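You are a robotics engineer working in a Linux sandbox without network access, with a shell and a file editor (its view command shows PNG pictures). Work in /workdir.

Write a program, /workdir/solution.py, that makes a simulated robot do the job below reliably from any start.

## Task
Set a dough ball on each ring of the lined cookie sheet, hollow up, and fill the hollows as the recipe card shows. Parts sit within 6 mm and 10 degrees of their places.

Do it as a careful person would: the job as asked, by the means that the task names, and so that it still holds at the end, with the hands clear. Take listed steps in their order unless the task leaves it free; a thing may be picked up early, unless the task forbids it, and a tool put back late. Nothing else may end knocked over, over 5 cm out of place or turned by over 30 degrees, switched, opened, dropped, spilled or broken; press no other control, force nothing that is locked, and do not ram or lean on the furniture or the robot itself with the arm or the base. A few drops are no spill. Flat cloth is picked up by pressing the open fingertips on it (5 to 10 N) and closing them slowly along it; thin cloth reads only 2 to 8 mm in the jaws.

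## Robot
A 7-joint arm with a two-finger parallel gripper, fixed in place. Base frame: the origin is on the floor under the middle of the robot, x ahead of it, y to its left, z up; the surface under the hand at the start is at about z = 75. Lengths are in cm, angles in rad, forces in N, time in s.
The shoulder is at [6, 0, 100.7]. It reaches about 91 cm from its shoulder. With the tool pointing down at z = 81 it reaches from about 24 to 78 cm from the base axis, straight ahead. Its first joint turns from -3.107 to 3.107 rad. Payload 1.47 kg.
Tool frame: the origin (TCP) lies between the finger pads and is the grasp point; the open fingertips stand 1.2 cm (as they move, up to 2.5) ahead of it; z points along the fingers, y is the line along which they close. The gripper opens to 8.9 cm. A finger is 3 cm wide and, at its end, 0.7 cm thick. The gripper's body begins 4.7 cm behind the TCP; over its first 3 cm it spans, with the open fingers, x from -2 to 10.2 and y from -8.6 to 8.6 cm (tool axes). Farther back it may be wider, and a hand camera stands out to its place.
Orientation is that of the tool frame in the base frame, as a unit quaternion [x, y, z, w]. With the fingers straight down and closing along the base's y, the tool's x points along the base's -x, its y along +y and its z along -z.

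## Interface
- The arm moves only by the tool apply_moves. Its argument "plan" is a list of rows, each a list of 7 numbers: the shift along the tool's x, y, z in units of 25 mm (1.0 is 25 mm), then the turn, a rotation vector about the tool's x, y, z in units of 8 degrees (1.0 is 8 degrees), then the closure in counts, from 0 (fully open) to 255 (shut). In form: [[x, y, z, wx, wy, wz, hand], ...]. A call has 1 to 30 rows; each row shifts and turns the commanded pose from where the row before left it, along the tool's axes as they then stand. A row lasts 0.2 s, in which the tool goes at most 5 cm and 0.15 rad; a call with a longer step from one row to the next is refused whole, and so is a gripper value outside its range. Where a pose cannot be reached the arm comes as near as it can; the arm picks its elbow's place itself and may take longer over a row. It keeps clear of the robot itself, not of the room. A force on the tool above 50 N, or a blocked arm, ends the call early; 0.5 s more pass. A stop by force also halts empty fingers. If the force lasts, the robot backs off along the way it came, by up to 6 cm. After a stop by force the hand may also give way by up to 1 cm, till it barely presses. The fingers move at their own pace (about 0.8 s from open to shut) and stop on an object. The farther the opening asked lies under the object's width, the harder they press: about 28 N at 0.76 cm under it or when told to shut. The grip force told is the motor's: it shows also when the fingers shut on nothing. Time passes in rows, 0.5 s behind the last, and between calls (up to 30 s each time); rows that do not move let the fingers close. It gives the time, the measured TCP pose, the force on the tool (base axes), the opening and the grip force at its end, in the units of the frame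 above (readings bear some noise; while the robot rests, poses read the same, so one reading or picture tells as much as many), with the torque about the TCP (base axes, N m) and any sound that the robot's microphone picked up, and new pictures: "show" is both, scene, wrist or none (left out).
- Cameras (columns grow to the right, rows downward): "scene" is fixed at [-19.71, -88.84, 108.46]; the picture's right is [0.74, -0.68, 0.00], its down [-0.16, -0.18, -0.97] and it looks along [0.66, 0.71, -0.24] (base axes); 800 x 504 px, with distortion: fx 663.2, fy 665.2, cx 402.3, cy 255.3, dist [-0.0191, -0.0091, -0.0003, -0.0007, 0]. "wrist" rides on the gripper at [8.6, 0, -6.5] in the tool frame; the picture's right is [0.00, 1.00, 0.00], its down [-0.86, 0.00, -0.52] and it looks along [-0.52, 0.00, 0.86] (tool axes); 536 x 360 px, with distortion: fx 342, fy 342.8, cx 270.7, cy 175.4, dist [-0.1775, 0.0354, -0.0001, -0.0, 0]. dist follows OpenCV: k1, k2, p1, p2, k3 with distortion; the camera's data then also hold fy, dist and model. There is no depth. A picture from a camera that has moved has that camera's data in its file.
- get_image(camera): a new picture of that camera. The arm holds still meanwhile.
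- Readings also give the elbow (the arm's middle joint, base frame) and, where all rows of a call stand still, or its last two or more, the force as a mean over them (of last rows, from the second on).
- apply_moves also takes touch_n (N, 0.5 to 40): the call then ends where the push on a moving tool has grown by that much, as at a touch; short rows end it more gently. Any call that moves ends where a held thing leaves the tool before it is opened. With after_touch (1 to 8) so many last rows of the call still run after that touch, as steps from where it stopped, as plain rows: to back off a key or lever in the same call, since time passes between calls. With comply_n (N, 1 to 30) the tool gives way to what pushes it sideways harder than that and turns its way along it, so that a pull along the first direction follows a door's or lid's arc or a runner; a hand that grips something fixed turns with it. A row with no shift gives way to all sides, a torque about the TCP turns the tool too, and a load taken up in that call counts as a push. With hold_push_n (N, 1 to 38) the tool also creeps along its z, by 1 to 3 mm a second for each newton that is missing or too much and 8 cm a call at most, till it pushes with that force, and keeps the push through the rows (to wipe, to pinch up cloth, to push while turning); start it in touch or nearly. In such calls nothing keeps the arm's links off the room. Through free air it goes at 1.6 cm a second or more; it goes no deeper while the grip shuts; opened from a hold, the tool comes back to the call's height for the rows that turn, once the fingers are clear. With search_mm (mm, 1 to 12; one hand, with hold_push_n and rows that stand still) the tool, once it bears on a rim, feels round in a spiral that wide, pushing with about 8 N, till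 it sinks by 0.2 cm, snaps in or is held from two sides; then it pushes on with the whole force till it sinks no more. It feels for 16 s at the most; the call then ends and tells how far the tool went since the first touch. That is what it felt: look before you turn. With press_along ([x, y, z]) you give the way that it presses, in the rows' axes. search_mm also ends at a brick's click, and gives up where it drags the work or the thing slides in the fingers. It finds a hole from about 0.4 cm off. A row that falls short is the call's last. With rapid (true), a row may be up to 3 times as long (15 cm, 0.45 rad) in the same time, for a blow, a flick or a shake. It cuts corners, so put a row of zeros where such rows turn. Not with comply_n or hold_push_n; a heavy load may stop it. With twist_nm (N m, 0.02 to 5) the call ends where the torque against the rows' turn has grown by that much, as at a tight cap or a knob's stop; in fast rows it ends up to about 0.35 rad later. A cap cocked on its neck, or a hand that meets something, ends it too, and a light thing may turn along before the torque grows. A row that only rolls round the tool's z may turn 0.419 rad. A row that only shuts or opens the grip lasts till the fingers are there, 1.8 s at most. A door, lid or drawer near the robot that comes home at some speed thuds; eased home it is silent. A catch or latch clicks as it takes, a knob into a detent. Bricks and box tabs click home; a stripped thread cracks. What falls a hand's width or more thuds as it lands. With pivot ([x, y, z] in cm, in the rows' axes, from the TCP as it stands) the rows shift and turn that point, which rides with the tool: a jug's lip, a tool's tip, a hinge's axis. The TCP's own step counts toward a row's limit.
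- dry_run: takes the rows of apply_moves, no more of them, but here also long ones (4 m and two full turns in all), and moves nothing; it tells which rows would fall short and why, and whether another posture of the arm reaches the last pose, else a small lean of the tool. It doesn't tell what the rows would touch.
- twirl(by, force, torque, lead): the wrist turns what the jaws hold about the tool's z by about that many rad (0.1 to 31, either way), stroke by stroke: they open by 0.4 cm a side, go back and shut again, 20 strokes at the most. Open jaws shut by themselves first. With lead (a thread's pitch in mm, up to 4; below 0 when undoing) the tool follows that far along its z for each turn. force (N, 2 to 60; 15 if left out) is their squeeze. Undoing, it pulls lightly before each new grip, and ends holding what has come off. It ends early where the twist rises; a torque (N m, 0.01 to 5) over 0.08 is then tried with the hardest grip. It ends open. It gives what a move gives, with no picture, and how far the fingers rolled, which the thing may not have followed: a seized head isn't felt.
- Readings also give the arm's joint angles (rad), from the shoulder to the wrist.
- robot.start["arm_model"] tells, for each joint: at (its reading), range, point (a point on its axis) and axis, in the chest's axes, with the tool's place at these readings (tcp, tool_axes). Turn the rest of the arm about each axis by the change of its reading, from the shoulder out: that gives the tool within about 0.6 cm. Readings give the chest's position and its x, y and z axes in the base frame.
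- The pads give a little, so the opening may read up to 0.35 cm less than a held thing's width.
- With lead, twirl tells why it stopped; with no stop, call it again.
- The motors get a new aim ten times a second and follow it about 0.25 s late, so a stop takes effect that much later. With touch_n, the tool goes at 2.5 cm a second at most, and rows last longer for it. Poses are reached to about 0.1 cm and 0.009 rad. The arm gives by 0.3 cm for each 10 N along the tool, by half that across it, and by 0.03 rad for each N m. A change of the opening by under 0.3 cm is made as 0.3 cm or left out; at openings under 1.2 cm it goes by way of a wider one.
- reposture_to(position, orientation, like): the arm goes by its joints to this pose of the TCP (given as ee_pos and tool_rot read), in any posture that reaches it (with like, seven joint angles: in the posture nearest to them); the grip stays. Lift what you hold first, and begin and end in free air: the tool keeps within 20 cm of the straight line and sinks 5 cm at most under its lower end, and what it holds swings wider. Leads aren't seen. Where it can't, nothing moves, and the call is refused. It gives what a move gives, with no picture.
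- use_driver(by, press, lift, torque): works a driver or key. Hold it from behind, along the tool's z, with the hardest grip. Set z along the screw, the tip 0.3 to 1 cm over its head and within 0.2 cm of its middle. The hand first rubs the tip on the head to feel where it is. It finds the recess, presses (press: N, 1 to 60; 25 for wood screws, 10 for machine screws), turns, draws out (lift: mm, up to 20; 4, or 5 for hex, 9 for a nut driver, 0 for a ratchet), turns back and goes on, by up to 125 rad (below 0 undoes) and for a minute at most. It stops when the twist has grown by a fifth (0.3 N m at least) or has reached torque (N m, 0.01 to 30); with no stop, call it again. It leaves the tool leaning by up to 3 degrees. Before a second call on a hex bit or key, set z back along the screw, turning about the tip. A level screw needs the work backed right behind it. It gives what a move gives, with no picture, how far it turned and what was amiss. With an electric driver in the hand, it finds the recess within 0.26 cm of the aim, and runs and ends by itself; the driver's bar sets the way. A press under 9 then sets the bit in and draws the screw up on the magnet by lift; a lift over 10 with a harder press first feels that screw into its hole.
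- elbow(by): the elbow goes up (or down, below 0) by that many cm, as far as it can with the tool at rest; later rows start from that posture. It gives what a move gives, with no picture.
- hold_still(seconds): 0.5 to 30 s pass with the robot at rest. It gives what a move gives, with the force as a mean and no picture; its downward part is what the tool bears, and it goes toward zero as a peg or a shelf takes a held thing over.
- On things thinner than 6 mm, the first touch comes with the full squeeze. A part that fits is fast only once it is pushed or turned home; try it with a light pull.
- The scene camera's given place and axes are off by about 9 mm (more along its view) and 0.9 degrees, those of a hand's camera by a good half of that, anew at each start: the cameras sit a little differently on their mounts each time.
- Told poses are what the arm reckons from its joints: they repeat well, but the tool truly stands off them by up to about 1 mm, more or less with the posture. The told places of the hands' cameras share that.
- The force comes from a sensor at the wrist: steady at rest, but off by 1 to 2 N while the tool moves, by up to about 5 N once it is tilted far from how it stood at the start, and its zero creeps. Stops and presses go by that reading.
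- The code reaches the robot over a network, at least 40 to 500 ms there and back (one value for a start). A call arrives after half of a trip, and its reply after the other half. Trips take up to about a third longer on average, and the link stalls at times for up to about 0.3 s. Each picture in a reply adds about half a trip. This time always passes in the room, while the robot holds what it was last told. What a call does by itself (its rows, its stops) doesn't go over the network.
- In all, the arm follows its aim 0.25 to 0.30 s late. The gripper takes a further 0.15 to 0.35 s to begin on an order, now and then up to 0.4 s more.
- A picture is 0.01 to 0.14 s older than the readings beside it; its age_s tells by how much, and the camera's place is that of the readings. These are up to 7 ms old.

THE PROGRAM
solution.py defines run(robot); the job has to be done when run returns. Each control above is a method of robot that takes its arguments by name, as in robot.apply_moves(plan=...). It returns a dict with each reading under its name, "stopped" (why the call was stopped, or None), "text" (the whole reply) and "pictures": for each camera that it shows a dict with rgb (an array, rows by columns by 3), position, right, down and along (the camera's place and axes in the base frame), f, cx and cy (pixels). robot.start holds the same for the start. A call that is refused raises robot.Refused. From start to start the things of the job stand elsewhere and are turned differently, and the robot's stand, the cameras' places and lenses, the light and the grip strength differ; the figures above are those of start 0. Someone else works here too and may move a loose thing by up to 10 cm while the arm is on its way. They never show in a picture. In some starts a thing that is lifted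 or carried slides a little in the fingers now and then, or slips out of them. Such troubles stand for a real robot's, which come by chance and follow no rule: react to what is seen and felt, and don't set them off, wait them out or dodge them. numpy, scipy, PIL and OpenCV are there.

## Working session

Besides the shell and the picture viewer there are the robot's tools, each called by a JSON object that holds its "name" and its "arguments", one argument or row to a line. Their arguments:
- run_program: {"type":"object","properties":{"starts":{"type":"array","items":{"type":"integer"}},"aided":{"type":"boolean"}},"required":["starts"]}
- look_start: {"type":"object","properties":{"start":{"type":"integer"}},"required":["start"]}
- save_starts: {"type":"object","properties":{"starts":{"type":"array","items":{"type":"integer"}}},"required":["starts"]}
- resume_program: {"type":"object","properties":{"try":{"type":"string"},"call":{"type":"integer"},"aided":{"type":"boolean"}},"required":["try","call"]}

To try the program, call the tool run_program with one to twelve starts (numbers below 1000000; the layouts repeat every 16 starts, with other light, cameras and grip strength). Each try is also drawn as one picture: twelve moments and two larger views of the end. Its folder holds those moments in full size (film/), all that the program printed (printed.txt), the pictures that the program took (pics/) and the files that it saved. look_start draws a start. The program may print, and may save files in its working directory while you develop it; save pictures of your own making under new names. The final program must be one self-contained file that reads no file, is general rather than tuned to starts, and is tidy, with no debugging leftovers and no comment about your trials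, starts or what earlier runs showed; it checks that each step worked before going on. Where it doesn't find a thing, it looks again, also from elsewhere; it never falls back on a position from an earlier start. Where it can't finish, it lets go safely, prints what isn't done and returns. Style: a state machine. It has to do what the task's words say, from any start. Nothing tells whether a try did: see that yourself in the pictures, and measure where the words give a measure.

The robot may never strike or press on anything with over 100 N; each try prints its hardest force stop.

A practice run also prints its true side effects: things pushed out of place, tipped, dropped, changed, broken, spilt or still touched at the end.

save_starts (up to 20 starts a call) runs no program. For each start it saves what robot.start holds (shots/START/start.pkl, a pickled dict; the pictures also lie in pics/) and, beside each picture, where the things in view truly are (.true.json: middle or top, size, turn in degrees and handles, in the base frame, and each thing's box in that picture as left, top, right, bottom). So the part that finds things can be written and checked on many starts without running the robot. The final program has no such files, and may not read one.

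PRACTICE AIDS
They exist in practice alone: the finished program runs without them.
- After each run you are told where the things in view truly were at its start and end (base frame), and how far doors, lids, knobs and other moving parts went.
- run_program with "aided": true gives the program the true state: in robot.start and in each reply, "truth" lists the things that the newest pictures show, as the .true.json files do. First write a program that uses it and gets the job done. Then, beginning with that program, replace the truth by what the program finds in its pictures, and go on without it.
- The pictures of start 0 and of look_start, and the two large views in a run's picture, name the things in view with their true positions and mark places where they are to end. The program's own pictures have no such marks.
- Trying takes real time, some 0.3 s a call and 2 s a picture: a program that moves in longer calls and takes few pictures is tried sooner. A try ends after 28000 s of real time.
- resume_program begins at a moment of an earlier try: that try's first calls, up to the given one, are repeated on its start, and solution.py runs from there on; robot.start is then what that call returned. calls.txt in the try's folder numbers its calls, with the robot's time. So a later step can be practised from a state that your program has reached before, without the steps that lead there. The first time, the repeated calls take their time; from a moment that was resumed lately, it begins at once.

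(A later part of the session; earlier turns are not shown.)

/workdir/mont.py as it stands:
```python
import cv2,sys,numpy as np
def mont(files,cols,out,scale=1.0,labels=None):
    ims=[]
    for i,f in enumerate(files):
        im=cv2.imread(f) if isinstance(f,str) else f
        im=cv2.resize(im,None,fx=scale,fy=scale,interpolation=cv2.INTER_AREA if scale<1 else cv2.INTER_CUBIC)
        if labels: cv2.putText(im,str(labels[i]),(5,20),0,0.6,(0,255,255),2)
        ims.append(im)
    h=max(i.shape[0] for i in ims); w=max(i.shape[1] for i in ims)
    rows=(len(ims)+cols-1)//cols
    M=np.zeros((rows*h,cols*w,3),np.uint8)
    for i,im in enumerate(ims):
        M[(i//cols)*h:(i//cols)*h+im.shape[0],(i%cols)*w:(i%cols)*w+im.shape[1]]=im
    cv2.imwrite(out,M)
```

```bash
cd /workdir && cat src/e_job.py hooks.py summ.py dev.py
```

```text
# ---------------------------------------------------------------- what lies on the table

RINGS = range(len(PATTERN))
SEATED_Z = LINER_Z + DOUGH.half_height
RIDE = 1.4              # from a ball's middle up to that of the filling in its hollow
MOST_MISSES = 6


class Table:
    """What is known of the table, and which thing should go where next."""

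    def __init__(self, sheet):
        self.sheet = sheet
        self.recipe = self.card = self.platter = self.board = None
        self.things = []
        self.vacated = []

    @property
    def balls(self):
        return [t for t in self.things if t.kind is DOUGH]

    def on_sheet(self, thing):
        return np.all(np.abs(self.sheet.local(thing.centre)) < (15.2, 10.2))

    def ball_on(self, ring):
        """The dough ball that sits on this ring as it should, or None."""
        return next((t for t in self.balls if apart(t.centre, self.sheet.rings[ring]) < t.slack
                     and t.centre[2] < SEATED_Z + 0.3), None)

    def rider(self, ball, within=1.8):
        """The filling that lies on this ball, or None."""
        return ball and next((t for t in self.things if t.kind is not DOUGH and apart(t.centre, ball.centre) < within), None)

    def filling_on(self, ring):
        """The filling that lies in this ring's hollow as it should, or None."""
        filling = self.rider(self.ball_on(ring), 0.45)
        if filling and filling.kind is self.recipe[ring] and apart(filling.centre, self.sheet.rings[ring]) < 0.48:
            return filling
        return None

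    def hollow(self, ring):
        return at_height((2 * self.ball_on(ring).centre + self.sheet.rings[ring]) / 3, SEATED_Z + RIDE)

    def resting_heights(self, thing):
        """The heights that a thing's middle could have here, lying flat."""
        if thing.kind is not DOUGH:
            under = [ball.centre[2] + RIDE for ball in self.balls if apart(ball.centre, thing.centre) < 1.8]
            if under:
                return under
        grounds = [LINER_Z]
        if not self.on_sheet(thing):
            edges = [(slab.distance(thing.centre), slab.top) for slab in (self.platter, self.board) if slab]
            grounds = [top for edge, top in edges if edge < 0.6] + [TABLE_Z] * all(edge > 0.1 for edge, _ in edges)
            grounds += [BOARD_Z] * (self.board is None) + [PLATTER_Z] * (self.platter is None)
        return [z + min(thing.kind.half_height, 0.8 if thing.kind is not DOUGH else np.inf) for z in grounds]

    def settle(self, thing):
        """Fit a thing anew as lying flat, where its height says that it does; False if it cannot be real."""
        z = min(self.resting_heights(thing), key=lambda z: abs(z - thing.centre[2]))
        off = abs(z - thing.centre[2])
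        if off < 0.2 and thing.tilt < 0.6 if thing.kind is DOUGH else off < 0.75:
            flat = fitted(Thing(thing.kind, at_height(thing.centre, z)), thing.views, (1.0, 1.0, 0.005), reaches=(0.25, 0.15))
            thing.centre, thing.axis = flat.centre, UP
            return True
        return self.sheet.local(thing.centre)[1] < BACK_LINE - 2

    def update(self, views, right_away, half):
        """Note anew what lies in a square of the table."""
        centre, reach = self.sheet.point(right_away), half * np.abs(self.sheet.axes[0]).sum()

        def inside(thing):
            return np.abs(self.sheet.local(thing.centre) - right_away).max() < half

        balls = find_dough(views, centre, reach)
        riders = [t for ball in balls for t in find_fillings(views, ball.centre, 1.5, (ball.centre[2] + RIDE - TABLE_Z,))]
        fillings = distinct(riders + find_fillings(views, centre, reach), 1.2)
        self.platter = find_platter(views, centre, 26) or self.platter
        self.board = self.board or find_board(views, self.sheet, balls)
        before, self.things = self.things, [t for t in self.things if not inside(t)]
        for thing in balls + fillings:
            if inside(thing) and self.card.distance(thing.centre) > 0.3 and self.settle(thing):
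                for old in before:
                    if old.kind is thing.kind and apart(old.centre, thing.centre) < thing.kind.radius:
                        thing.misses, thing.confirmed = old.misses, old.doubted
                        self.things = [t for t in self.things if t is not old]
                self.things.append(thing)

    def follow(self, sheet):
        """Take a new place for the sheet, and move what lies on it along."""
        for thing in filter(self.on_sheet, self.things):
            thing.centre = at_height(sheet.point(self.sheet.local(thing.centre)), thing.centre[2])
        self.sheet = sheet

    def surroundings(self, spot, thing, floor=TABLE_Z):
        return Surroundings(spot, self.sheet, (self.platter, self.board, self.card),
                            [t for t in self.things if t is not thing], floor)

    def plan_pick(self, thing, now):
        on_board = thing.kind is DOUGH and thing.centre[2] > TABLE_Z + 1.38 and not self.on_sheet(thing)
        around = self.surroundings(thing.centre, thing, BOARD_Z if on_board else TABLE_Z)
        return plan_grip(thing.centre, thing.kind, pick_seats(thing.kind), None, around, now, thing.misses)

    def plan_place(self, thing, grip, goal, now):
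        axes = (grip.pose.axes.T @ thing.axis, UP) if thing.kind is DOUGH else None
        if goal[2] > SEATED_Z + DOUGH.half_height:
            fingertips_below = tip_length(thing.kind.hold) - grip.offset[2]
            goal = at_height(goal, max(goal[2], SEATED_Z + DOUGH.half_height + fingertips_below))
        return plan_grip(goal, thing.kind, [(grip.offset, 0.0)], axes, self.surroundings(goal, thing), now)

    def parking(self, kind):
        """A place that such a thing was taken from and that is free now, or None."""
        free = [at for was, at in self.vacated if (was is DOUGH) == (kind is DOUGH)
                and all(apart(at, t.centre) > kind.radius + t.kind.radius + 1.5 for t in self.things)]
        return min(free, key=lambda at: apart(at, self.sheet.point((0, -4))), default=None)

    def reluctance(self, thing):
        """Things that were missed before, or that lie among the tall things, come last."""
        return 20 * len(thing.misses) + 100 * (self.sheet.local(thing.centre)[1] > BACK_LINE - 1)

    def next_move(self, now):
        """The next thing to move and the place for its middle; either is None if it is not known."""
        balls = [t for t in self.balls if t not in map(self.ball_on, RINGS) and len(t.misses) < MOST_MISSES]
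        settled = [*map(self.filling_on, RINGS), *(self.rider(ball, 0.9) for ball in balls)]
        fillings = [t for t in self.things if t.kind is not DOUGH and t not in settled and len(t.misses) < MOST_MISSES]
        bare = [ring for ring in RINGS if not self.ball_on(ring)]
        empty = [ring for ring in RINGS if ring not in bare and not self.rider(self.ball_on(ring))]
        for stray in filter(self.on_sheet, fillings):
            return self.clear_stray(stray, empty, now)
        return self.next_ball(balls, bare) if bare else self.next_filling(fillings, empty)

    def next_ball(self, balls, bare):
        """The nearest ball, for the ring it almost sits on, or else for the farthest, so as to pass over no ball."""
        if not balls:
            return None, None
        rings = self.sheet.rings
        ball = min(balls, key=lambda t: apart(t.centre, rings[bare]).min() + self.reluctance(t))
        rider = self.rider(ball)
        bare = [ring for ring in bare if rider and self.recipe[ring] is rider.kind] or bare
        gaps = apart(ball.centre, rings[bare])
        return ball, at_height(rings[bare[gaps.argmin() if self.on_sheet(ball) else gaps.argmax()]], SEATED_Z)

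    def next_filling(self, fillings, empty):
        """A filling for the empty hollow that is nearest to them all, so as to pass over no other empty one."""
        pairs = [(t, ring) for t in fillings for ring in empty if t.kind is self.recipe[ring]]
        if not pairs:
            return None, None
        middle = np.mean([t.centre for t in fillings], 0)
        thing, ring = min(pairs, key=lambda p: apart(self.sheet.rings[p[1]], middle) - p[0].fit + self.reluctance(p[0]))
        return thing, self.hollow(ring)

    def clear_stray(self, stray, empty, now):
        """Take a filling off the liner or out of a wrong place on a ball, first moving a ball that hems it in."""
        grip = self.plan_pick(stray, now)
        near = [ball for ball in self.balls if 1.8 < apart(ball.centre, stray.centre) < 5.5]
        if near and (grip is None or grip.room < 0.15 or grip.cost > 4.5):
            return min(near, key=lambda t: apart(t.centre, stray.centre)), self.parking(DOUGH)
        own = [ring for ring in RINGS if self.rider(self.ball_on(ring)) is stray]
        rings = [ring for ring in own + empty if self.recipe[ring] is stray.kind]
        if not rings:
            return stray, self.parking(stray.kind)
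        return stray, self.hollow(min(rings, key=lambda ring: apart(self.sheet.rings[ring], stray.centre)))

    def not_done(self):
        return [f"ring {ring + 1} lacks its {self.recipe[ring].name if self.ball_on(ring) else 'dough ball'}"
                for ring in RINGS if not self.filling_on(ring)]


# ---------------------------------------------------------------- the job

CARRY_Z = TABLE_Z + 7.3
CLEAR_Z = TABLE_Z + 18.0
HIGH_Z = TABLE_Z + 33.0
TOUCH = 3.0

# Viewpoints: where to look (to the right and away, from the middle), the camera's height, its swing and pitch.
CALIBRATION_VIEWS = ((((0, 0), 36, -0.35), ((0, -2), 32, -1.9)),
                     (((0, -6), 15, -3.0, CAMERA_PITCH), ((-6, -3), 15, -2.0, CAMERA_PITCH),
                      ((7, -3), 15, -1.2, CAMERA_PITCH), ((0, 0), 15, -0.25, CAMERA_PITCH)))
SCAN_VIEWS = (((0, -3), 34, -0.3), ((-7, 0), 27, -1.3), ((7, 0), 27, -1.8), ((0, 3), 32, -3.0), ((6, 0), 27, -4.6))


class State(Enum):
    FIND_SHEET = auto()
    CALIBRATE = auto()
    READ_CARD = auto()
    SURVEY = auto()
    CHOOSE = auto()
    APPROACH = auto()
    GRASP = auto()
    CARRY = auto()
    SET_DOWN = auto()
    CHECK = auto()
    SEARCH = auto()
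    INSPECT = auto()
    RECOVER = auto()
    FINISH = auto()


MOST_VISITS = {State.FIND_SHEET: 4, State.READ_CARD: 3, State.SURVEY: 4, State.SEARCH: 30, State.INSPECT: 6, State.RECOVER: 8}


class Job:
    """The state machine. Each state is a method that returns the next state."""

    def __init__(self, robot):
        self.arm = Arm(robot)
        self.table = None
        self.thing = self.goal = self.grip = self.place = None
        self.holding = self.inspected = False
        self.held_up_in = None
        self.visits = dict.fromkeys(State, 0)

    def run(self):
        state = State.FIND_SHEET
        while state is not None:
            self.visits[state] += 1
            if self.visits[state] > MOST_VISITS.get(state, 100):
                state = State.FINISH
            try:
                state = getattr(self, state.name.lower())()
            except (Blocked, self.arm.robot.Refused) as trouble:
                print(f"Held up in {state.name}: {trouble}")
                if state is not State.RECOVER:
                    self.held_up_in = state
                state = None if state is State.FINISH else State.RECOVER

    # Moving and looking

    def way_to(self, goal):
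        """Up, across and down to a pose; low down, the hand turns only in front of the tall things."""
        start = self.arm.pose
        z = max(start.point[2], goal.point[2])
        way = [start.at_z(z), goal.at_z(z)]
        if self.table and z < CLEAR_Z and abs(goal.heading - start.heading) > 0.4:
            sheet = self.table.sheet
            way[1:1] = [pose.shifted(-sheet.axes[1] * max(sheet.local(pose.point)[1], 0)) for pose in way]
        return way + [goal]

    def view_from(self, pose):
        self.arm.travel(*self.way_to(pose), gap=None if self.holding else FULL_GAP)
        return self.arm.look()

    def scan(self, right_away, half):
        table = self.table
        table.update([self.view_from(viewpoint(table.sheet.point(np.add(right_away, shift)), height, swing))
                      for shift, height, swing in SCAN_VIEWS], right_away, half)

    def spot(self, view, thing):
        """The thing as a close view shows it at about its known place, or None."""
        if thing.kind is DOUGH:
            seen = fitted(Thing(DOUGH, thing.centre, thing.axis), [view], (1.0, 1.0, 0.02), 0.15 * (thing.tilt > 0))
            return seen if seen.fit > 0.6 else None
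        near = find_fillings([view], thing.centre, 1.2, (thing.centre[2] - TABLE_Z,), 0.02)
        return min((t for t in near if t.kind is thing.kind), key=lambda t: apart(t.centre, thing.centre), default=None)

    def lose(self, where):
        self.holding = False
        self.thing.centre, self.thing.doubted = at_height(where, self.thing.centre[2]), True
        return State.SEARCH

    def take_hold(self, kind):
        """Shut the fingers bit by bit till they press just firmly enough; False if they find nothing."""
        for gap in kind.closings:
            if self.arm.gap < gap + 0.35:
                self.arm.set_gap(gap + 0.5)      # the fingers make no small steps
            self.arm.set_gap(gap)
            if self.arm.squeeze > kind.squeeze:
                break
        return self.arm.squeeze > 1.2

    def still_held(self):
        """A faint squeeze is put to the test by shutting a little more."""
        if self.arm.squeeze < 0.8:
            self.arm.set_gap(max(self.arm.gap - 0.32, 1.22))
        return self.arm.squeeze >= 0.8

    # The states

    def find_sheet(self):
        arm = self.arm
        arm.travel(arm.pose.at_z(max(arm.pose.point[2], HIGH_Z)))
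        arm.reposture(viewpoint(SHOULDER + 43 * direction(0.0), 42, -0.35))
        for reach, bearing in product((43, 55), (0.0, 0.6, -0.6, 1.2, -1.2)):
            sheet, count = match_pattern(ring_centres(self.view_from(viewpoint(SHOULDER + reach * direction(bearing), 42, -0.35))))
            if count > 3.5:
                sheet, count = match_pattern(ring_centres(self.view_from(viewpoint(sheet.centre, 36, -0.35))))
            if count > 7.5:
                self.table = Table(sheet)
                return State.CALIBRATE
        return State.FINISH

    def calibrate(self):
        arm, table, views = self.arm, self.table, []
        for group in CALIBRATION_VIEWS:
            views += [self.view_from(viewpoint(table.sheet.point(at), *how)) for at, *how in group]
            sheet, mount, slack = calibrate(views, table.sheet, arm.mount)
            if slack > 2.5:
                return State.FIND_SHEET
            table.sheet, arm.mount = sheet, mount
        for view in views:
            view.remount(arm.mount)
        arm.liner = liner_colour(views[:2], table.sheet)
        return State.READ_CARD

    def read_card(self):
        table = self.table
        for aside, back, z in product((0, -8, 8), (20, 26), (100, 96)):
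            target = table.sheet.point((aside, 19))
            heading = min(table.sheet.facing, azimuth(target) - 0.3)
            pose = Pose(at_height(target - direction(heading) * back, z), heading, lean_toward(heading, 0.42))
            reading = read_card(self.view_from(pose), table.sheet)
            if reading:
                table.recipe, table.card = reading
                return State.SURVEY
        return State.FINISH

    def survey(self):
        first = self.visits[State.SURVEY] <= 2
        for right in (-34, 0, 32) if first else (-48, -22, 4, 30, 52):
            self.scan((right, -3 if first else 2), 18 if first else 20)
        return State.CHOOSE

    def search(self):
        right, away = self.table.sheet.local(self.thing.centre)
        self.scan((right, min(away, 6)), 15)
        return State.CHOOSE

    def choose(self):
        if not self.table.not_done():
            return State.FINISH if self.inspected else State.INSPECT
        self.inspected = False
        self.thing, self.goal = self.table.next_move(self.arm.pose)
        return State.SURVEY if self.thing is None or self.goal is None else State.APPROACH

    def approach(self):
        arm, thing = self.arm, self.thing
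        self.grip = self.table.plan_pick(thing, arm.pose)
        if self.grip is None:
            thing.misses.append(arm.pose.heading)
            return State.CHOOSE
        arm.travel(*self.way_to(self.grip.pose.shifted(HOVER * UP)), gap=self.grip.gap + 0.8)
        view = arm.look()
        seen = self.spot(view, thing)
        if seen is None or apart(seen.centre, thing.centre) > (0.6 if thing.kind is DOUGH else 0.9):
            return State.GRASP if thing.confirmed else self.lose(thing.centre)
        if thing.kind is not DOUGH:
            seen = fitted(thing, thing.views + [view], (1.0, 1.0, 0.01), reaches=(0.3, 0.2))
        thing.centre = seen.centre
        self.grip = self.table.plan_pick(thing, arm.pose) or self.grip
        return State.GRASP

    def grasp(self):
        arm, grip, thing = self.arm, self.grip, self.thing
        hover = grip.pose.shifted(HOVER * UP)
        thing.confirmed = False
        arm.travel(*self.way_to(hover), grip.pose.shifted(3.2 * UP), step=1.5, gap=grip.gap)
        around = arm.move(grip.pose, step=0.2, touch=TOUCH)
        if not around:
            # The fingertips met something: take the thing from just above that, if they still reach its middle.
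            stretch = tip_length(thing.kind.hold) - tip_length(grip.gap)
            short = arm.pose.point[2] + stretch + 0.1 - grip.pose.point[2]
            around = tip_length(thing.kind.hold) - grip.offset[2] - short > 0.1
            if around:
                arm.travel(grip.pose.shifted(short * UP))
                grip.offset = grip.offset + short * UP
        if around:
            self.holding = self.take_hold(thing.kind)
            if self.holding:
                if thing.tilt == 0 and not self.table.on_sheet(thing) and thing.centre[2] > PLATTER_Z + 0.5:
                    self.table.vacated.append((thing.kind, thing.centre))
                return State.CARRY
            arm.set_gap(grip.gap)
        thing.misses.append(grip.pose.heading)
        arm.travel(hover, step=1.0)
        return self.lose(thing.centre)

    def carry(self):
        arm, table, thing, grip = self.arm, self.table, self.thing, self.grip
        self.place = table.plan_place(thing, grip, self.goal, arm.pose)
        z = max(CARRY_Z, grip.pose.point[2] + 1.5)
        arrived = arm.move(arm.pose.at_z(z), step=0.6)
        if arrived and self.still_held():
            arrived = arm.move(*self.way_to(self.place.pose.at_z(z)), step=2.0)
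        if not self.still_held():
            return self.lose(arm.pose.point)
        if not arrived:
            return State.CARRY
        view = arm.look()
        expected = view.tool_point + view.tool_axes @ grip.offset
        held = fitted(Thing(thing.kind, expected), [view], (1.0, 1.0, 0.02), 0.5 * (thing.kind is DOUGH))
        slid = (held.centre - expected) @ view.tool_axes[:, 0]
        if held.fit > 0.7 and abs(slid) > 0.35:
            self.place.pose = self.place.pose.shifted(-0.7 * slid * self.place.pose.axes[:, 0])
        return State.SET_DOWN

    def set_down(self):
        arm, place, thing = self.arm, self.place, self.thing
        arm.travel(place.pose.at_z(arm.pose.point[2]))
        if arm.move(place.pose.shifted(1.0 * UP), step=0.3, touch=TOUCH):
            arm.move(place.pose, step=0.1, touch=TOUCH)
        arm.set_gap(place.gap)
        self.holding = False
        rider = self.table.rider(thing) if thing.kind is DOUGH else None
        if rider:
            rider.centre, rider.views = self.goal + RIDE * UP, []
        thing.centre, thing.axis, thing.misses, thing.views = self.goal, UP, [], []
        arm.travel(arm.pose.shifted(2.5 * UP), step=0.7)
        return State.CHECK

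    def check(self):
        arm, thing = self.arm, self.thing
        arm.travel(Pose(thing.centre + (2.0 + HOVER) * UP, arm.pose.heading), gap=7.0)
        seen = self.spot(arm.look(), thing)
        if seen is None:
            return self.lose(thing.centre)
        thing.centre, thing.views, thing.slack = seen.centre, seen.views, 0.3
        return State.CHOOSE

    def inspect(self):
        self.scan((0, 0), 16)
        self.inspected = True
        return State.CHOOSE

    def recover(self):
        arm = self.arm
        arm.move(arm.pose.shifted(4.0 * UP), step=0.5)
        if self.holding:
            return State.CARRY
        arm.move(arm.pose.at_z(max(arm.pose.point[2], HIGH_Z)))
        arm.reposture(viewpoint(SHOULDER + 43 * direction(azimuth(arm.pose.point)), 42, -1.5))
        if self.held_up_in in (State.APPROACH, State.GRASP, State.SET_DOWN, State.CHECK):
            self.thing.misses.append(self.grip.pose.heading)
            return self.lose(self.thing.centre)
        return self.held_up_in

    def finish(self):
        arm, table = self.arm, self.table
        lacking = table.not_done() if table and table.recipe else ["the sheet or the card was not found"]
        for line in lacking:
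            print(f"Not done: {line}.")
        if self.holding:
            arm.move(*self.way_to(self.grip.pose.shifted(3.0 * UP)))
            arm.move(self.grip.pose, step=0.2, touch=TOUCH)
            arm.set_gap(self.grip.gap)
        arm.move(arm.pose.at_z(max(arm.pose.point[2], CLEAR_Z + 5)))


def run(robot):
    Job(robot).run()


# ======== development hooks ========
import pickle as _pk, time as _tm, traceback as _tb
_run = run
def run(robot):
    np.set_printoptions(suppress=True, precision=2, linewidth=200)
    f = open('dbg.txt', 'w', buffering=1)
    def log(*a): f.write(' '.join(str(x) for x in a) + '\n')
    LOG = []; EL = []; SQ = {}; TR = {}; cur = {'state': ''}
    def note_truth(rep):
        TR['last'] = rep.get('truth') or []
    class Proxy:
        Refused = robot.Refused; start = robot.start; n = 0
        def __getattr__(self, name):
            fn = getattr(robot, name)
            def call(**k):
                rep = fn(**k); Proxy.n += 1
                if rep.get('elbow'): EL.append((round(rep['elbow'][2], 1), Proxy.n, rep.get('joint angles')))
                if name != 'get_image' and job.thing: SQ[job.thing.kind.name] = max(SQ.get(job.thing.kind.name, 0), rep['finger_force'])
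                if name == 'get_image':
                    note_truth(rep); p = dict(rep['pictures'][k['camera']])
                    LOG.append(dict(tag=cur['state'], pic=p, gap=job.arm.gap, truth=rep.get('truth'), n=Proxy.n, info=info(), mount=job.arm.mount, liner=job.arm.liner))
                elif cur['state'] in ('grasp', 'carry', 'set_down', 'turn_over') or rep['stopped']:
                    log('     #%d' % Proxy.n, name[:5], len(k.get('plan', [])), 'ee', np.array(rep['ee_pos']), 'F', rep['contact_force'], 'gap', rep['finger_gap'], 'sq', rep['finger_force'], (rep['stopped'] or '')[:70], rep.get('sound') or '')
                return rep
            return call
    job = Job(Proxy())
    def info():
        t = job.thing
        return dict(sheet=job.table and (job.table.sheet.centre.copy(), job.table.sheet.facing), goal=job.goal, thing=t and (t.kind.name, t.centre.copy(), t.axis.copy()),
                    grip=job.grip and (job.grip.offset, job.grip.pose.axes, job.grip.pose.point), things=[(t.kind.name, t.centre.copy()) for t in (job.table.things if job.table else [])])
    def nearest(t):
        c = [x for x in TR.get('last', []) if t.kind.name.split()[0] in x['name']]
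        if not c: return ''
        x = min(c, key=lambda x: np.linalg.norm(t.centre - x['centre']))
        return 'err %s tilt %s' % (t.centre - x['centre'], x['tilt']) if np.linalg.norm(t.centre - x['centre']) < 3 else ''
    def wrap(name):
        fn = getattr(job, name)
        def go():
            cur['state'] = name; t0 = _tm.process_time(); nxt = fn(); t = job.thing; extra = ''
            if name in ('approach', 'check') and t: extra = '%s %s uv %s tilt %.0f goal %s off %.2f %s' % (t.kind.name, t.centre, job.table.sheet.local(t.centre), np.degrees(t.tilt), job.table.sheet.local(job.goal).round(1), apart(t.centre, job.goal), nearest(t))
            if name in ('approach', 'carry') and job.grip: g = job.grip if name == 'approach' else job.place; extra += ' | swing %.2f lean %.2f gap %.1f offs %s cost %.2f' % (g.pose.swing, np.linalg.norm(g.pose.lean), g.gap, g.offset, g.cost)
            if name in ('survey', 'search', 'inspect'): extra = ' '.join('%s(%.1f,%.1f,%.2f)' % (t.kind.name[0], *job.table.sheet.local(t.centre), t.centre[2]) for t in job.table.things) + ' N=%d' % len(job.table.things)
            if name == 'calibrate': extra = '%s %s' % (job.table.sheet, job.arm.mount.round(4).tolist())
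            if name == 'read_card': extra = job.table.recipe and ''.join(k.name[0] for k in job.table.recipe)
            if name != 'choose' or nxt is not State.APPROACH: log('#%d t=%.0f' % (Proxy.n, job.arm.reading['clock']), name.upper(), '->', nxt and nxt.name, '(%.1fs)' % (_tm.process_time() - t0), extra)
            return nxt
        setattr(job, name, go)
    for s in State: wrap(s.name.lower())
    try: job.run()
    except Exception:
        log(_tb.format_exc()); raise
    finally:
        log('elbow', min(EL), 'squeeze', SQ)
        log('visits', {k.name: v for k, v in job.visits.items()})
        _pk.dump(dict(log=LOG), open('log.pkl', 'wb'))
import sys,glob,re
for r in sorted(glob.glob('runs/%s_*'%sys.argv[1])):
    L=open(r+'/dbg.txt').read().splitlines()
    print('==',r,L[-2],' '.join(re.findall(r'(?:SURVEY|GRASP|SEARCH|INSPECT|RECOVER).: \d+',L[-1])).replace("': ",':'))
    for i,l in enumerate(L):
        odd=('left the tool' in l and 'apply 1 ' not in l) or re.search(r'-> (SEARCH|RECOVER|FIND_SHEET)|APPROACH -> (APPROACH|CHOOSE)|CARRY -> CARRY|CHOOSE -> SURVEY|Error|GRASP -> CHOOSE',l)
        m=re.search(r'CHECK.*off (\S+)',l)
        if odd or (m and float(m.group(1))>.3): print('  ',l.strip()[:int(sys.argv[2]) if len(sys.argv)>2 else 170])
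        if re.search(r' (SURVEY|SEARCH|INSPECT) ->',l):
            ks=re.findall(r'([dhcw])\(',l); 
            c=[ks.count(k) for k in 'dhcw']
            if c!=[10,4,2,4]: print('  ',l[:32],'counts',c)
import glob,pickle,os,sys,time
for f in sorted(glob.glob('/workdir/src/[a-y]_*.py')): exec(compile(open(f).read(),f,'exec'))
from mont import mont
np.set_printoptions(suppress=True,precision=3,linewidth=200)
def runs(pat='runs/00[45]_*'): return sorted(glob.glob(pat))
def load(r):
    D=pickle.load(open(r+'/log.pkl','rb')); return D
def bgr(v): return np.ascontiguousarray(v.rgb[:,:,::-1]).astype(np.uint8)
def prep(r):
    """recalibrated views of a collecting run"""
    D=load(r); c=r+'/cal.pkl'
    if not os.path.exists(c):
        sheet=Sheet(at_height(D['sheet'][0],LINER_Z),D['sheet'][1]); views=[View(d['pic'],D['mount'],d['gap']) for d in D['log'] if d['tag']=='cal']
        m=D['mount']
        for _ in range(2): sheet,m,w=calibrate(views,sheet,m)
        print('cal',r,w); pickle.dump((sheet.centre,sheet.facing,m),open(c,'wb'))
    c,f,m=pickle.load(open(c,'rb')); V={}
    for d in D['log']: V.setdefault(d['tag'],[]).append(View(d['pic'],m,d['gap']))
    lin=liner_colour(V['cal'][:2],Sheet(c,f))
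    for vs in V.values():
        for v in vs: v.liner=lin.astype(np.float32)
    T={}
    for d in D['log']:
        for t in d['truth']: T[(t['name'],round(t['centre'][0]),round(t['centre'][1]))]=t
    T=list(T.values()); T=[t for i,t in enumerate(T) if all(apart(t['centre'],u['centre'])>.5 or t['name']!=u['name'] for u in T[:i])]
    return Sheet(c,f),V,T
def logviews(r):
    L=load(r)['log']
    for d in L: d['v']=View(d['pic'],L[-1]['mount'],d['gap'],L[-1]['liner'])
    return L
def crop(v,p,h=70):
    x,y=np.clip(v.project(np.array(p,float)),0,(535,359)).astype(int); return cv2.copyMakeBorder(bgr(v),h,h,h,h,0)[y:y+2*h,x:x+2*h].copy()
```

```bash
cd /workdir && sed -n 1,140p runs/008_start5/dbg.txt | cut -c1-190
```

```text
#6 t=12 FIND_SHEET -> CALIBRATE (0.2s) 
#18 t=31 CALIBRATE -> READ_CARD (0.4s) Sheet(centre=array([48.12, 27.59, 75.4 ]), facing=np.float64(0.7860535967062154)) [0.1187, -0.2386, -0.0801, -0.0016, 0.0025, -0.0005]
#20 t=34 READ_CARD -> SURVEY (0.0s) hcwwhhwwch
#52 t=101 SURVEY -> CHOOSE (8.8s) d(-22.7,-0.4,77.20) d(-27.4,6.1,77.20) d(-30.7,-1.5,77.20) d(-30.1,-9.9,77.20) d(-20.6,-12.7,77.20) d(-45.1,6.0,77.20) d(-39.7,-1.9,77.20) d(-46.9,-3.1,77.2
#54 t=109 APPROACH -> SEARCH (0.1s) dough ball [31.78 43.38 77.2 ] uv [-22.72  -0.37] tilt 0 goal [11.1 -0. ] off 33.82  | swing -5.66 lean 0.00 gap 5.7 offs [0.   0.   1.76] cost 0.00
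#65 t=133 SEARCH -> CHOOSE (3.6s) d(-45.1,6.0,77.20) d(-39.7,-1.9,77.20) d(-46.9,-3.1,77.20) d(-43.6,-14.1,76.75) h(21.1,1.5,76.60) h(35.1,-11.1,76.60) w(24.7,-3.6,76.60) w(41.4,-3.0,75.80) 
#67 t=140 APPROACH -> GRASP (0.1s) dough ball [24.55 33.19 77.2 ] uv [-20.63 -12.69] tilt 0 goal [11.1 -0. ] off 34.18 err [ 0.05 -0.01  0.  ] tilt 0 | swing -4.78 lean 0.00 gap 5.7 offs [0.
     #68 apply 5 ee [24.62 33.18 82.14] F [0.1, 0.7, 0.6] gap 5.68 sq 0.1  
     #69 apply 16 ee [24.58 33.19 78.97] F [0.1, 0.0, 0.4] gap 5.68 sq 0.1  
     #70 apply 1 ee [24.58 33.19 79.02] F [0.1, -0.2, 0.8] gap 3.84 sq 13.5  
#70 t=147 GRASP -> CARRY (0.0s) 
     #71 apply 6 ee [24.58 33.17 80.22] F [0.4, 0.5, 0.2] gap 3.95 sq 0.1 stopped in row 3: the held thing left the tool; the commanded pose is  
     #72 apply 1 ee [24.58 33.21 80.36] F [0.3, 0.4, 2.2] gap 3.56 sq 2.4  
#72 t=148 CARRY -> CARRY (0.0s)  | swing -4.06 lean 0.00 gap 5.7 offs [0.   0.   1.76] cost 0.00
     #73 apply 4 ee [24.53 33.14 82.35] F [-0.3, 0.7, 0.4] gap 3.44 sq 0.0  
     #74 apply 1 ee [24.52 33.14 82.3 ] F [0.1, 0.6, 0.4] gap 3.16 sq 0.0  
     #75 apply 1 ee [24.52 33.14 82.3 ] F [0.3, 0.7, 0.4] gap 2.83 sq 0.0  
#75 t=152 CARRY -> SEARCH (0.0s)  | swing -4.06 lean 0.00 gap 5.7 offs [0.   0.   1.76] cost 0.00
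#86 t=176 SEARCH -> CHOOSE (2.5s) d(-45.1,6.0,77.20) d(-39.7,-1.9,77.20) d(-46.9,-3.1,77.20) d(-43.6,-14.1,76.75) h(21.1,1.5,76.60) h(35.1,-11.1,76.60) w(24.7,-3.6,76.60) w(41.4,-3.0,75.80) 
#88 t=180 APPROACH -> GRASP (0.1s) dough ball [24.55 33.22 77.2 ] uv [-20.65 -12.67] tilt 0 goal [11.1 -0. ] off 34.19 err [0.05 0.02 0.  ] tilt 0 | swing -4.78 lean 0.00 gap 5.7 offs [0.   
     #89 apply 5 ee [24.55 33.16 82.18] F [0.3, 0.3, 0.0] gap 5.68 sq 0.1  
     #90 apply 17 ee [24.58 33.17 78.96] F [0.3, 0.3, 0.4] gap 5.68 sq 0.0  
     #91 apply 1 ee [24.58 33.17 78.98] F [0.0, 0.7, 0.6] gap 3.95 sq 2.8  
#91 t=188 GRASP -> CARRY (0.0s) 
     #92 apply 6 ee [24.59 33.16 82.33] F [0.0, 0.4, -0.2] gap 3.95 sq 2.3  
     #93 apply 20 ee [55.94 19.61 82.27] F [0.2, 0.7, -0.2] gap 3.95 sq 1.3  
#94 t=195 CARRY -> SET_DOWN (0.1s)  | swing -4.06 lean 0.00 gap 5.7 offs [0.   0.   1.76] cost 0.00
     #95 apply 1 ee [55.87 19.7  82.26] F [0.4, 0.7, -0.2] gap 3.95 sq 2.4  
     #96 apply 10 ee [55.92 19.73 79.34] F [0.2, 0.3, 0.3] gap 3.95 sq 1.9  
     #97 apply 10 ee [55.9  19.73 78.38] F [0.4, 0.6, 0.0] gap 3.95 sq 2.1  
     #98 apply 1 ee [55.9  19.73 78.39] F [0.5, 0.6, 0.2] gap 5.71 sq 0.0  
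     #99 apply 4 ee [55.86 19.69 80.85] F [-0.1, 0.5, 0.1] gap 5.71 sq 0.1  
#99 t=204 SET_DOWN -> CHECK (0.0s) 
#101 t=205 CHECK -> CHOOSE (0.0s) dough ball [55.89 19.71 76.6 ] uv [11.06 -0.08] tilt 0 goal [11.1 -0. ] off 0.09 err [-0.01 -0.09  0.  ] tilt 0
#103 t=208 APPROACH -> GRASP (0.1s) dough ball [25.16 41.63 77.2 ] uv [-26.17  -6.28] tilt 0 goal [7.4 6.4] off 35.89 err [0.06 0.03 0.  ] tilt 0 | swing -4.78 lean 0.00 gap 5.7 offs [0.   0
     #104 apply 5 ee [25.21 41.73 82.21] F [0.4, 0.5, 0.3] gap 5.71 sq 0.0  
     #105 apply 17 ee [25.2  41.72 78.96] F [0.3, 0.6, -0.2] gap 5.71 sq 0.1  
     #106 apply 1 ee [25.21 41.71 78.99] F [-0.2, 0.3, 0.7] gap 4.03 sq 2.5  
#106 t=216 GRASP -> CARRY (0.0s) 
     #107 apply 6 ee [25.2  41.67 82.34] F [-0.1, 0.2, -0.4] gap 4.0 sq 1.9  
     #108 apply 25 ee [57.91 26.9  82.29] F [0.1, 0.2, -0.4] gap 4.0 sq 1.9  
#109 t=223 CARRY -> SET_DOWN (0.1s)  | swing -5.58 lean 0.00 gap 5.7 offs [0.   0.   1.76] cost 0.06
     #110 apply 1 ee [57.9  26.88 82.29] F [-0.1, 0.2, -0.5] gap 4.0 sq 1.4  
     #111 apply 10 ee [57.88 26.82 79.41] F [0.3, 0.4, -0.4] gap 4.0 sq 2.1  
     #112 apply 10 ee [57.89 26.81 78.4 ] F [0.0, 0.8, -0.3] gap 4.0 sq 1.8  
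     #113 apply 1 ee [57.89 26.81 78.41] F [0.1, 0.7, 0.2] gap 5.68 sq 0.2  
     #114 apply 4 ee [57.87 26.82 80.85] F [0.0, 0.7, 0.1] gap 5.68 sq 0.0  
#114 t=232 SET_DOWN -> CHECK (0.0s) 
#116 t=233 CHECK -> CHOOSE (0.0s) dough ball [57.89 26.8  76.6 ] uv [7.48 6.35] tilt 0 goal [7.4 6.4] off 0.10 err [-0.01 -0.    0.  ] tilt 0
#118 t=237 APPROACH -> GRASP (0.1s) dough ball [33.03 51.31 77.2 ] uv [-27.44   6.12] tilt 0 goal [ 7.4 -6.4] off 37.02 err [0.03 0.01 0.  ] tilt 0 | swing -5.90 lean 0.00 gap 5.7 offs [0.  
     #119 apply 5 ee [33.02 51.3  82.14] F [0.4, 0.8, 0.4] gap 5.68 sq 0.0  
     #120 apply 16 ee [32.97 51.26 78.87] F [-0.1, 0.4, 0.3] gap 5.68 sq 0.1  
     #121 apply 1 ee [32.98 51.3  79.01] F [0.2, 0.9, 0.9] gap 3.89 sq 16.7  
#121 t=245 GRASP -> CARRY (0.0s) 
     #122 apply 6 ee [32.98 51.2  79.79] F [0.2, 0.5, 0.2] gap 4.37 sq 1.3 stopped in row 2: the held thing left the tool; the commanded pose is  
#122 t=246 CARRY -> CARRY (0.0s)  | swing -5.50 lean 0.00 gap 5.7 offs [0.   0.   1.76] cost 0.01
     #123 apply 5 ee [32.97 51.16 82.31] F [-0.1, 0.5, -0.4] gap 4.0 sq 1.1  
     #124 apply 21 ee [48.8  17.83 82.2 ] F [-0.2, 0.8, -0.1] gap 4.0 sq 0.6  
     #125 apply 1 ee [48.8  17.82 82.19] F [-0.2, 0.6, 0.2] gap 3.75 sq 3.4  
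#126 t=253 CARRY -> SET_DOWN (0.1s)  | swing -5.51 lean 0.00 gap 5.7 offs [0.   0.   1.76] cost 0.01
     #127 apply 1 ee [49.01 18.23 82.26] F [0.4, 0.5, -0.2] gap 3.75 sq 3.6  
     #128 apply 10 ee [48.94 18.16 79.33] F [0.0, 0.7, 0.3] gap 3.75 sq 3.6  
     #129 apply 10 ee [48.97 18.17 79.16] F [0.2, 0.6, 0.8] gap 3.75 sq 3.8 stopped in row 4: the force on the tool changed by as much as was aske 
     #130 apply 1 ee [48.97 18.17 79.16] F [0.3, 0.6, 0.4] gap 5.71 sq 0.1  
     #131 apply 4 ee [48.97 18.19 81.73] F [0.3, 0.6, 0.1] gap 5.71 sq 0.1  
#131 t=261 SET_DOWN -> CHECK (0.0s) 
#133 t=262 CHECK -> CHOOSE (0.0s) dough ball [48.98 18.27 76.6 ] uv [ 7.19 -5.98] tilt 0 goal [ 7.4 -6.4] off 0.48 err [-0.02 -0.03  0.  ] tilt 0
#135 t=264 APPROACH -> GRASP (0.1s) dough ball [48.97 18.27 76.61] uv [ 7.19 -5.98] tilt 0 goal [ 7.4 -6.4] off 0.48 err [-0.03 -0.03  0.01] tilt 0 | swing -5.50 lean 0.00 gap 5.7 offs [0.  
     #136 apply 5 ee [49.01 18.27 81.56] F [-0.3, 0.6, 0.2] gap 5.71 sq 0.1  
     #137 apply 16 ee [48.97 18.29 78.37] F [-0.1, 0.6, 0.1] gap 5.71 sq 0.2  
     #138 apply 1 ee [48.97 18.29 78.4 ] F [0.0, 0.5, 0.8] gap 4.03 sq 2.5  
#138 t=271 GRASP -> CARRY (0.0s) 
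     #139 apply 7 ee [48.94 18.28 82.35] F [0.1, 0.8, -0.1] gap 4.03 sq 2.0  
     #140 apply 3 ee [48.77 17.86 82.27] F [-0.1, 0.9, -0.5] gap 4.0 sq 1.2  
#141 t=275 CARRY -> SET_DOWN (0.1s)  | swing -5.50 lean 0.00 gap 5.7 offs [0.   0.   1.76] cost 0.00
     #142 apply 1 ee [48.8  17.75 82.3 ] F [0.2, 0.7, -0.3] gap 4.03 sq 1.7  
     #143 apply 10 ee [48.86 17.78 79.35] F [0.2, 0.8, 0.1] gap 4.03 sq 1.7  
     #144 apply 10 ee [48.87 17.8  78.37] F [-0.2, 0.8, -0.2] gap 4.03 sq 1.8  
     #145 apply 1 ee [48.87 17.8  78.37] F [-0.1, 0.6, 0.0] gap 5.68 sq 0.1  
     #146 apply 4 ee [48.82 17.77 80.88] F [-0.4, 0.3, 0.4] gap 5.68 sq 0.3  
#146 t=284 SET_DOWN -> CHECK (0.0s) 
#148 t=284 CHECK -> CHOOSE (0.0s) dough ball [48.85 17.78 76.6 ] uv [ 7.45 -6.42] tilt 0 goal [ 7.4 -6.4] off 0.05 err [ 0.05 -0.02  0.  ] tilt 0
#150 t=289 APPROACH -> GRASP (0.1s) dough ball [25.35 48.28 77.2 ] uv [-30.73  -1.44] tilt 0 goal [3.7 0. ] off 34.46 err [0.05 0.08 0.  ] tilt 0 | swing -5.90 lean 0.00 gap 5.7 offs [0.   0
     #151 apply 5 ee [25.3  48.21 82.29] F [-0.2, 0.7, 0.4] gap 5.68 sq 0.0  
     #152 apply 17 ee [25.28 48.22 79.03] F [0.2, 1.0, 0.3] gap 5.68 sq 0.1  
     #153 apply 1 ee [25.28 48.22 79.07] F [0.2, 0.9, 0.9] gap 3.92 sq 2.5  
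#153 t=296 GRASP -> CARRY (0.0s) 
     #154 apply 6 ee [25.3  48.21 82.3 ] F [0.2, 0.7, -0.8] gap 3.92 sq 1.7  
     #155 apply 20 ee [50.77 24.99 82.28] F [0.1, 0.9, -0.2] gap 3.92 sq 2.1  
#156 t=303 CARRY -> SET_DOWN (0.1s)  | swing -5.18 lean 0.00 gap 5.7 offs [0.   0.   1.76] cost 0.00
     #157 apply 1 ee [50.75 25.01 82.3 ] F [0.1, 1.0, -0.3] gap 3.92 sq 2.2  
     #158 apply 10 ee [50.76 24.98 79.46] F [0.4, 0.4, -0.2] gap 3.92 sq 1.8  
     #159 apply 10 ee [50.75 24.97 78.47] F [0.0, 0.5, 0.2] gap 3.95 sq 2.2  
     #160 apply 1 ee [50.78 24.98 78.41] F [0.2, 0.4, 0.1] gap 5.71 sq 0.0  
     #161 apply 4 ee [50.74 24.95 80.93] F [0.3, 0.8, -0.2] gap 5.71 sq 0.0  
#161 t=311 SET_DOWN -> CHECK (0.0s) 
#163 t=312 CHECK -> CHOOSE (0.0s) dough ball [50.81 25.03 76.6 ] uv [3.71 0.1 ] tilt 0 goal [3.7 0. ] off 0.10 err [0.01 0.03 0.  ] tilt 0
#165 t=316 APPROACH -> GRASP (0.1s) dough ball [19.84 41.84 77.2 ] uv [-30.08  -9.89] tilt 0 goal [-0.   6.4] off 34.21 err [0.04 0.04 0.  ] tilt 0 | swing -5.90 lean 0.00 gap 5.7 offs [0.  
     #166 apply 5 ee [19.84 41.86 82.15] F [0.4, 0.5, 0.0] gap 5.71 sq 0.0  
     #167 apply 16 ee [19.84 41.81 78.94] F [0.2, 0.7, 0.0] gap 5.71 sq 0.2  
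     #168 apply 1 ee [19.85 41.82 78.98] F [0.3, 0.6, 0.5] gap 4.03 sq 2.5  
#168 t=323 GRASP -> CARRY (0.0s) 
     #169 apply 6 ee [19.82 41.86 82.29] F [0.1, 0.6, -0.7] gap 4.0 sq 1.5  
     #170 apply 23 ee [52.62 32.1  82.25] F [0.4, 0.8, -1.0] gap 4.0 sq 1.5  
#171 t=330 CARRY -> SET_DOWN (0.1s)  | swing -5.66 lean 0.00 gap 5.7 offs [0.   0.   1.76] cost 0.02
     #172 apply 1 ee [52.6  32.1  82.27] F [0.5, 0.8, -0.7] gap 4.0 sq 1.9  
     #173 apply 10 ee [52.63 32.11 79.33] F [0.5, 0.7, -0.6] gap 4.0 sq 2.3  
     #174 apply 10 ee [52.67 32.12 78.39] F [0.2, 1.0, -0.2] gap 4.0 sq 2.1  
     #175 apply 1 ee [52.68 32.12 78.4 ] F [0.1, 0.8, 0.0] gap 5.68 sq 0.0  
     #176 apply 4 ee [52.64 32.13 80.82] F [0.6, 0.7, -0.3] gap 5.68 sq 0.0  
#176 t=339 SET_DOWN -> CHECK (0.0s) 
#178 t=340 CHECK -> CHOOSE (0.0s) dough ball [52.67 32.21 76.6 ] uv [-0.04  6.49] tilt 0 goal [-0.   6.4] off 0.09 err [0.07 0.01 0.  ] tilt 0
#180 t=344 APPROACH -> GRASP (0.1s) dough ball [25.9  57.45 77.2 ] uv [-36.82   5.43] tilt 0 goal [-0.  -6.4] off 38.68 err [0.   0.05 0.  ] tilt 0 | swing -5.90 lean 0.00 gap 5.7 offs [0.  
     #181 apply 5 ee [25.85 57.56 82.23] F [0.0, 1.1, -0.2] gap 5.68 sq 0.1  
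     #182 apply 17 ee [25.94 57.45 78.91] F [0.3, 0.9, -0.3] gap 5.68 sq 0.0  
     #183 apply 1 ee [25.95 57.43 78.97] F [0.1, 0.6, -0.3] gap 3.92 sq 7.6  
#183 t=351 GRASP -> CARRY (0.0s) 
     #184 apply 6 ee [25.94 57.52 80.57] F [0.1, 1.3, -0.3] gap 4.0 sq 0.1 stopped in row 3: the held thing left the tool; the commanded pose is  
     #185 apply 1 ee [25.94 57.52 80.56] F [0.4, 1.1, -0.1] gap 3.67 sq 0.1  
#185 t=353 CARRY -> SEARCH (0.0s)  | swing -5.66 lean 0.00 gap 5.7 offs [0.   0.   1.76] cost 0.02
#196 t=378 SEARCH -> CHOOSE (2.1s) d(-43.6,-14.1,76.75) h(21.1,1.5,76.60) h(35.1,-11.1,76.60) w(24.7,-3.6,76.60) w(41.4,-3.0,75.80) w(35.1,7.9,75.80) h(29.5,-11.8,76.60) c(36.4,-0.2,76.60) w
#198 t=383 APPROACH -> GRASP (0.1s) dough ball [25.99 57.4  77.2 ] uv [-36.72   5.46] tilt 0 goal [-0.  -6.4] off 38.60 err [ 0.09  0.   -0.  ] tilt 0 | swing -5.10 lean 0.00 gap 5.7 offs [0
     #199 apply 5 ee [26.07 57.37 82.14] F [0.3, 1.3, -0.2] gap 5.77 sq 0.1  
     #200 apply 16 ee [25.98 57.34 78.9 ] F [0.2, 0.6, 0.1] gap 5.77 sq 0.1  
     #201 apply 1 ee [25.98 57.35 78.94] F [0.0, 0.4, 0.4] gap 4.03 sq 2.2  
#201 t=390 GRASP -> CARRY (0.0s) 
     #202 apply 6 ee [25.98 57.38 80.61] F [-0.2, 1.1, -0.1] gap 4.84 sq 0.1 stopped in row 4: the held thing left the tool; the commanded pose is  
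     #203 apply 1 ee [25.98 57.39 80.61] F [-0.1, 1.2, -0.7] gap 4.56 sq 0.0  
#203 t=393 CARRY -> SEARCH (0.0s)  | swing -3.34 lean 0.00 gap 5.7 offs [0.   0.   1.76] cost 0.04
#214 t=416 SEARCH -> CHOOSE (2.2s) d(-43.6,-14.1,76.75) h(21.1,1.5,76.60) h(35.1,-11.1,76.60) w(24.7,-3.6,76.60) w(41.4,-3.0,75.80) w(35.1,7.9,75.80) h(29.5,-11.8,76.60) c(36.4,-0.2,76.60) w
#216 t=422 APPROACH -> GRASP (0.1s) dough ball [25.89 57.49 77.2 ] uv [-36.86   5.46] tilt 0 goal [-0.  -6.4] off 38.72 err [ 0.09 -0.01  0.  ] tilt 0 | swing -5.10 lean 0.00 gap 5.7 offs [0
     #217 apply 5 ee [25.96 57.46 82.11] F [0.1, 1.2, 0.1] gap 5.68 sq 0.0  
     #218 apply 16 ee [25.95 57.51 78.99] F [0.1, 1.1, -0.3] gap 5.68 sq 0.0  
     #219 apply 1 ee [25.92 57.5  78.86] F [0.3, 1.0, 0.7] gap 4.03 sq 2.0 stopped in row 1: the held thing left the tool; the commanded pose is  
     #220 apply 1 ee [25.91 57.49 78.86] F [0.0, 1.1, 0.3] gap 4.0 sq 1.6 stopped in row 1: the held thing left the tool; the commanded pose is  
     #221 apply 1 ee [25.93 57.48 78.95] F [-0.2, 1.2, -0.4] gap 4.0 sq 1.3  
     #222 apply 1 ee [25.93 57.49 78.95] F [-0.5, 0.9, -0.2] gap 4.28 sq 0.0  
     #223 apply 1 ee [25.93 57.49 78.98] F [-0.1, 1.0, 0.4] gap 3.89 sq 2.1  
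#223 t=434 GRASP -> CARRY (0.0s) 
     #224 apply 6 ee [25.87 57.46 82.39] F [0.0, 0.8, -0.6] gap 3.89 sq 2.9  
```

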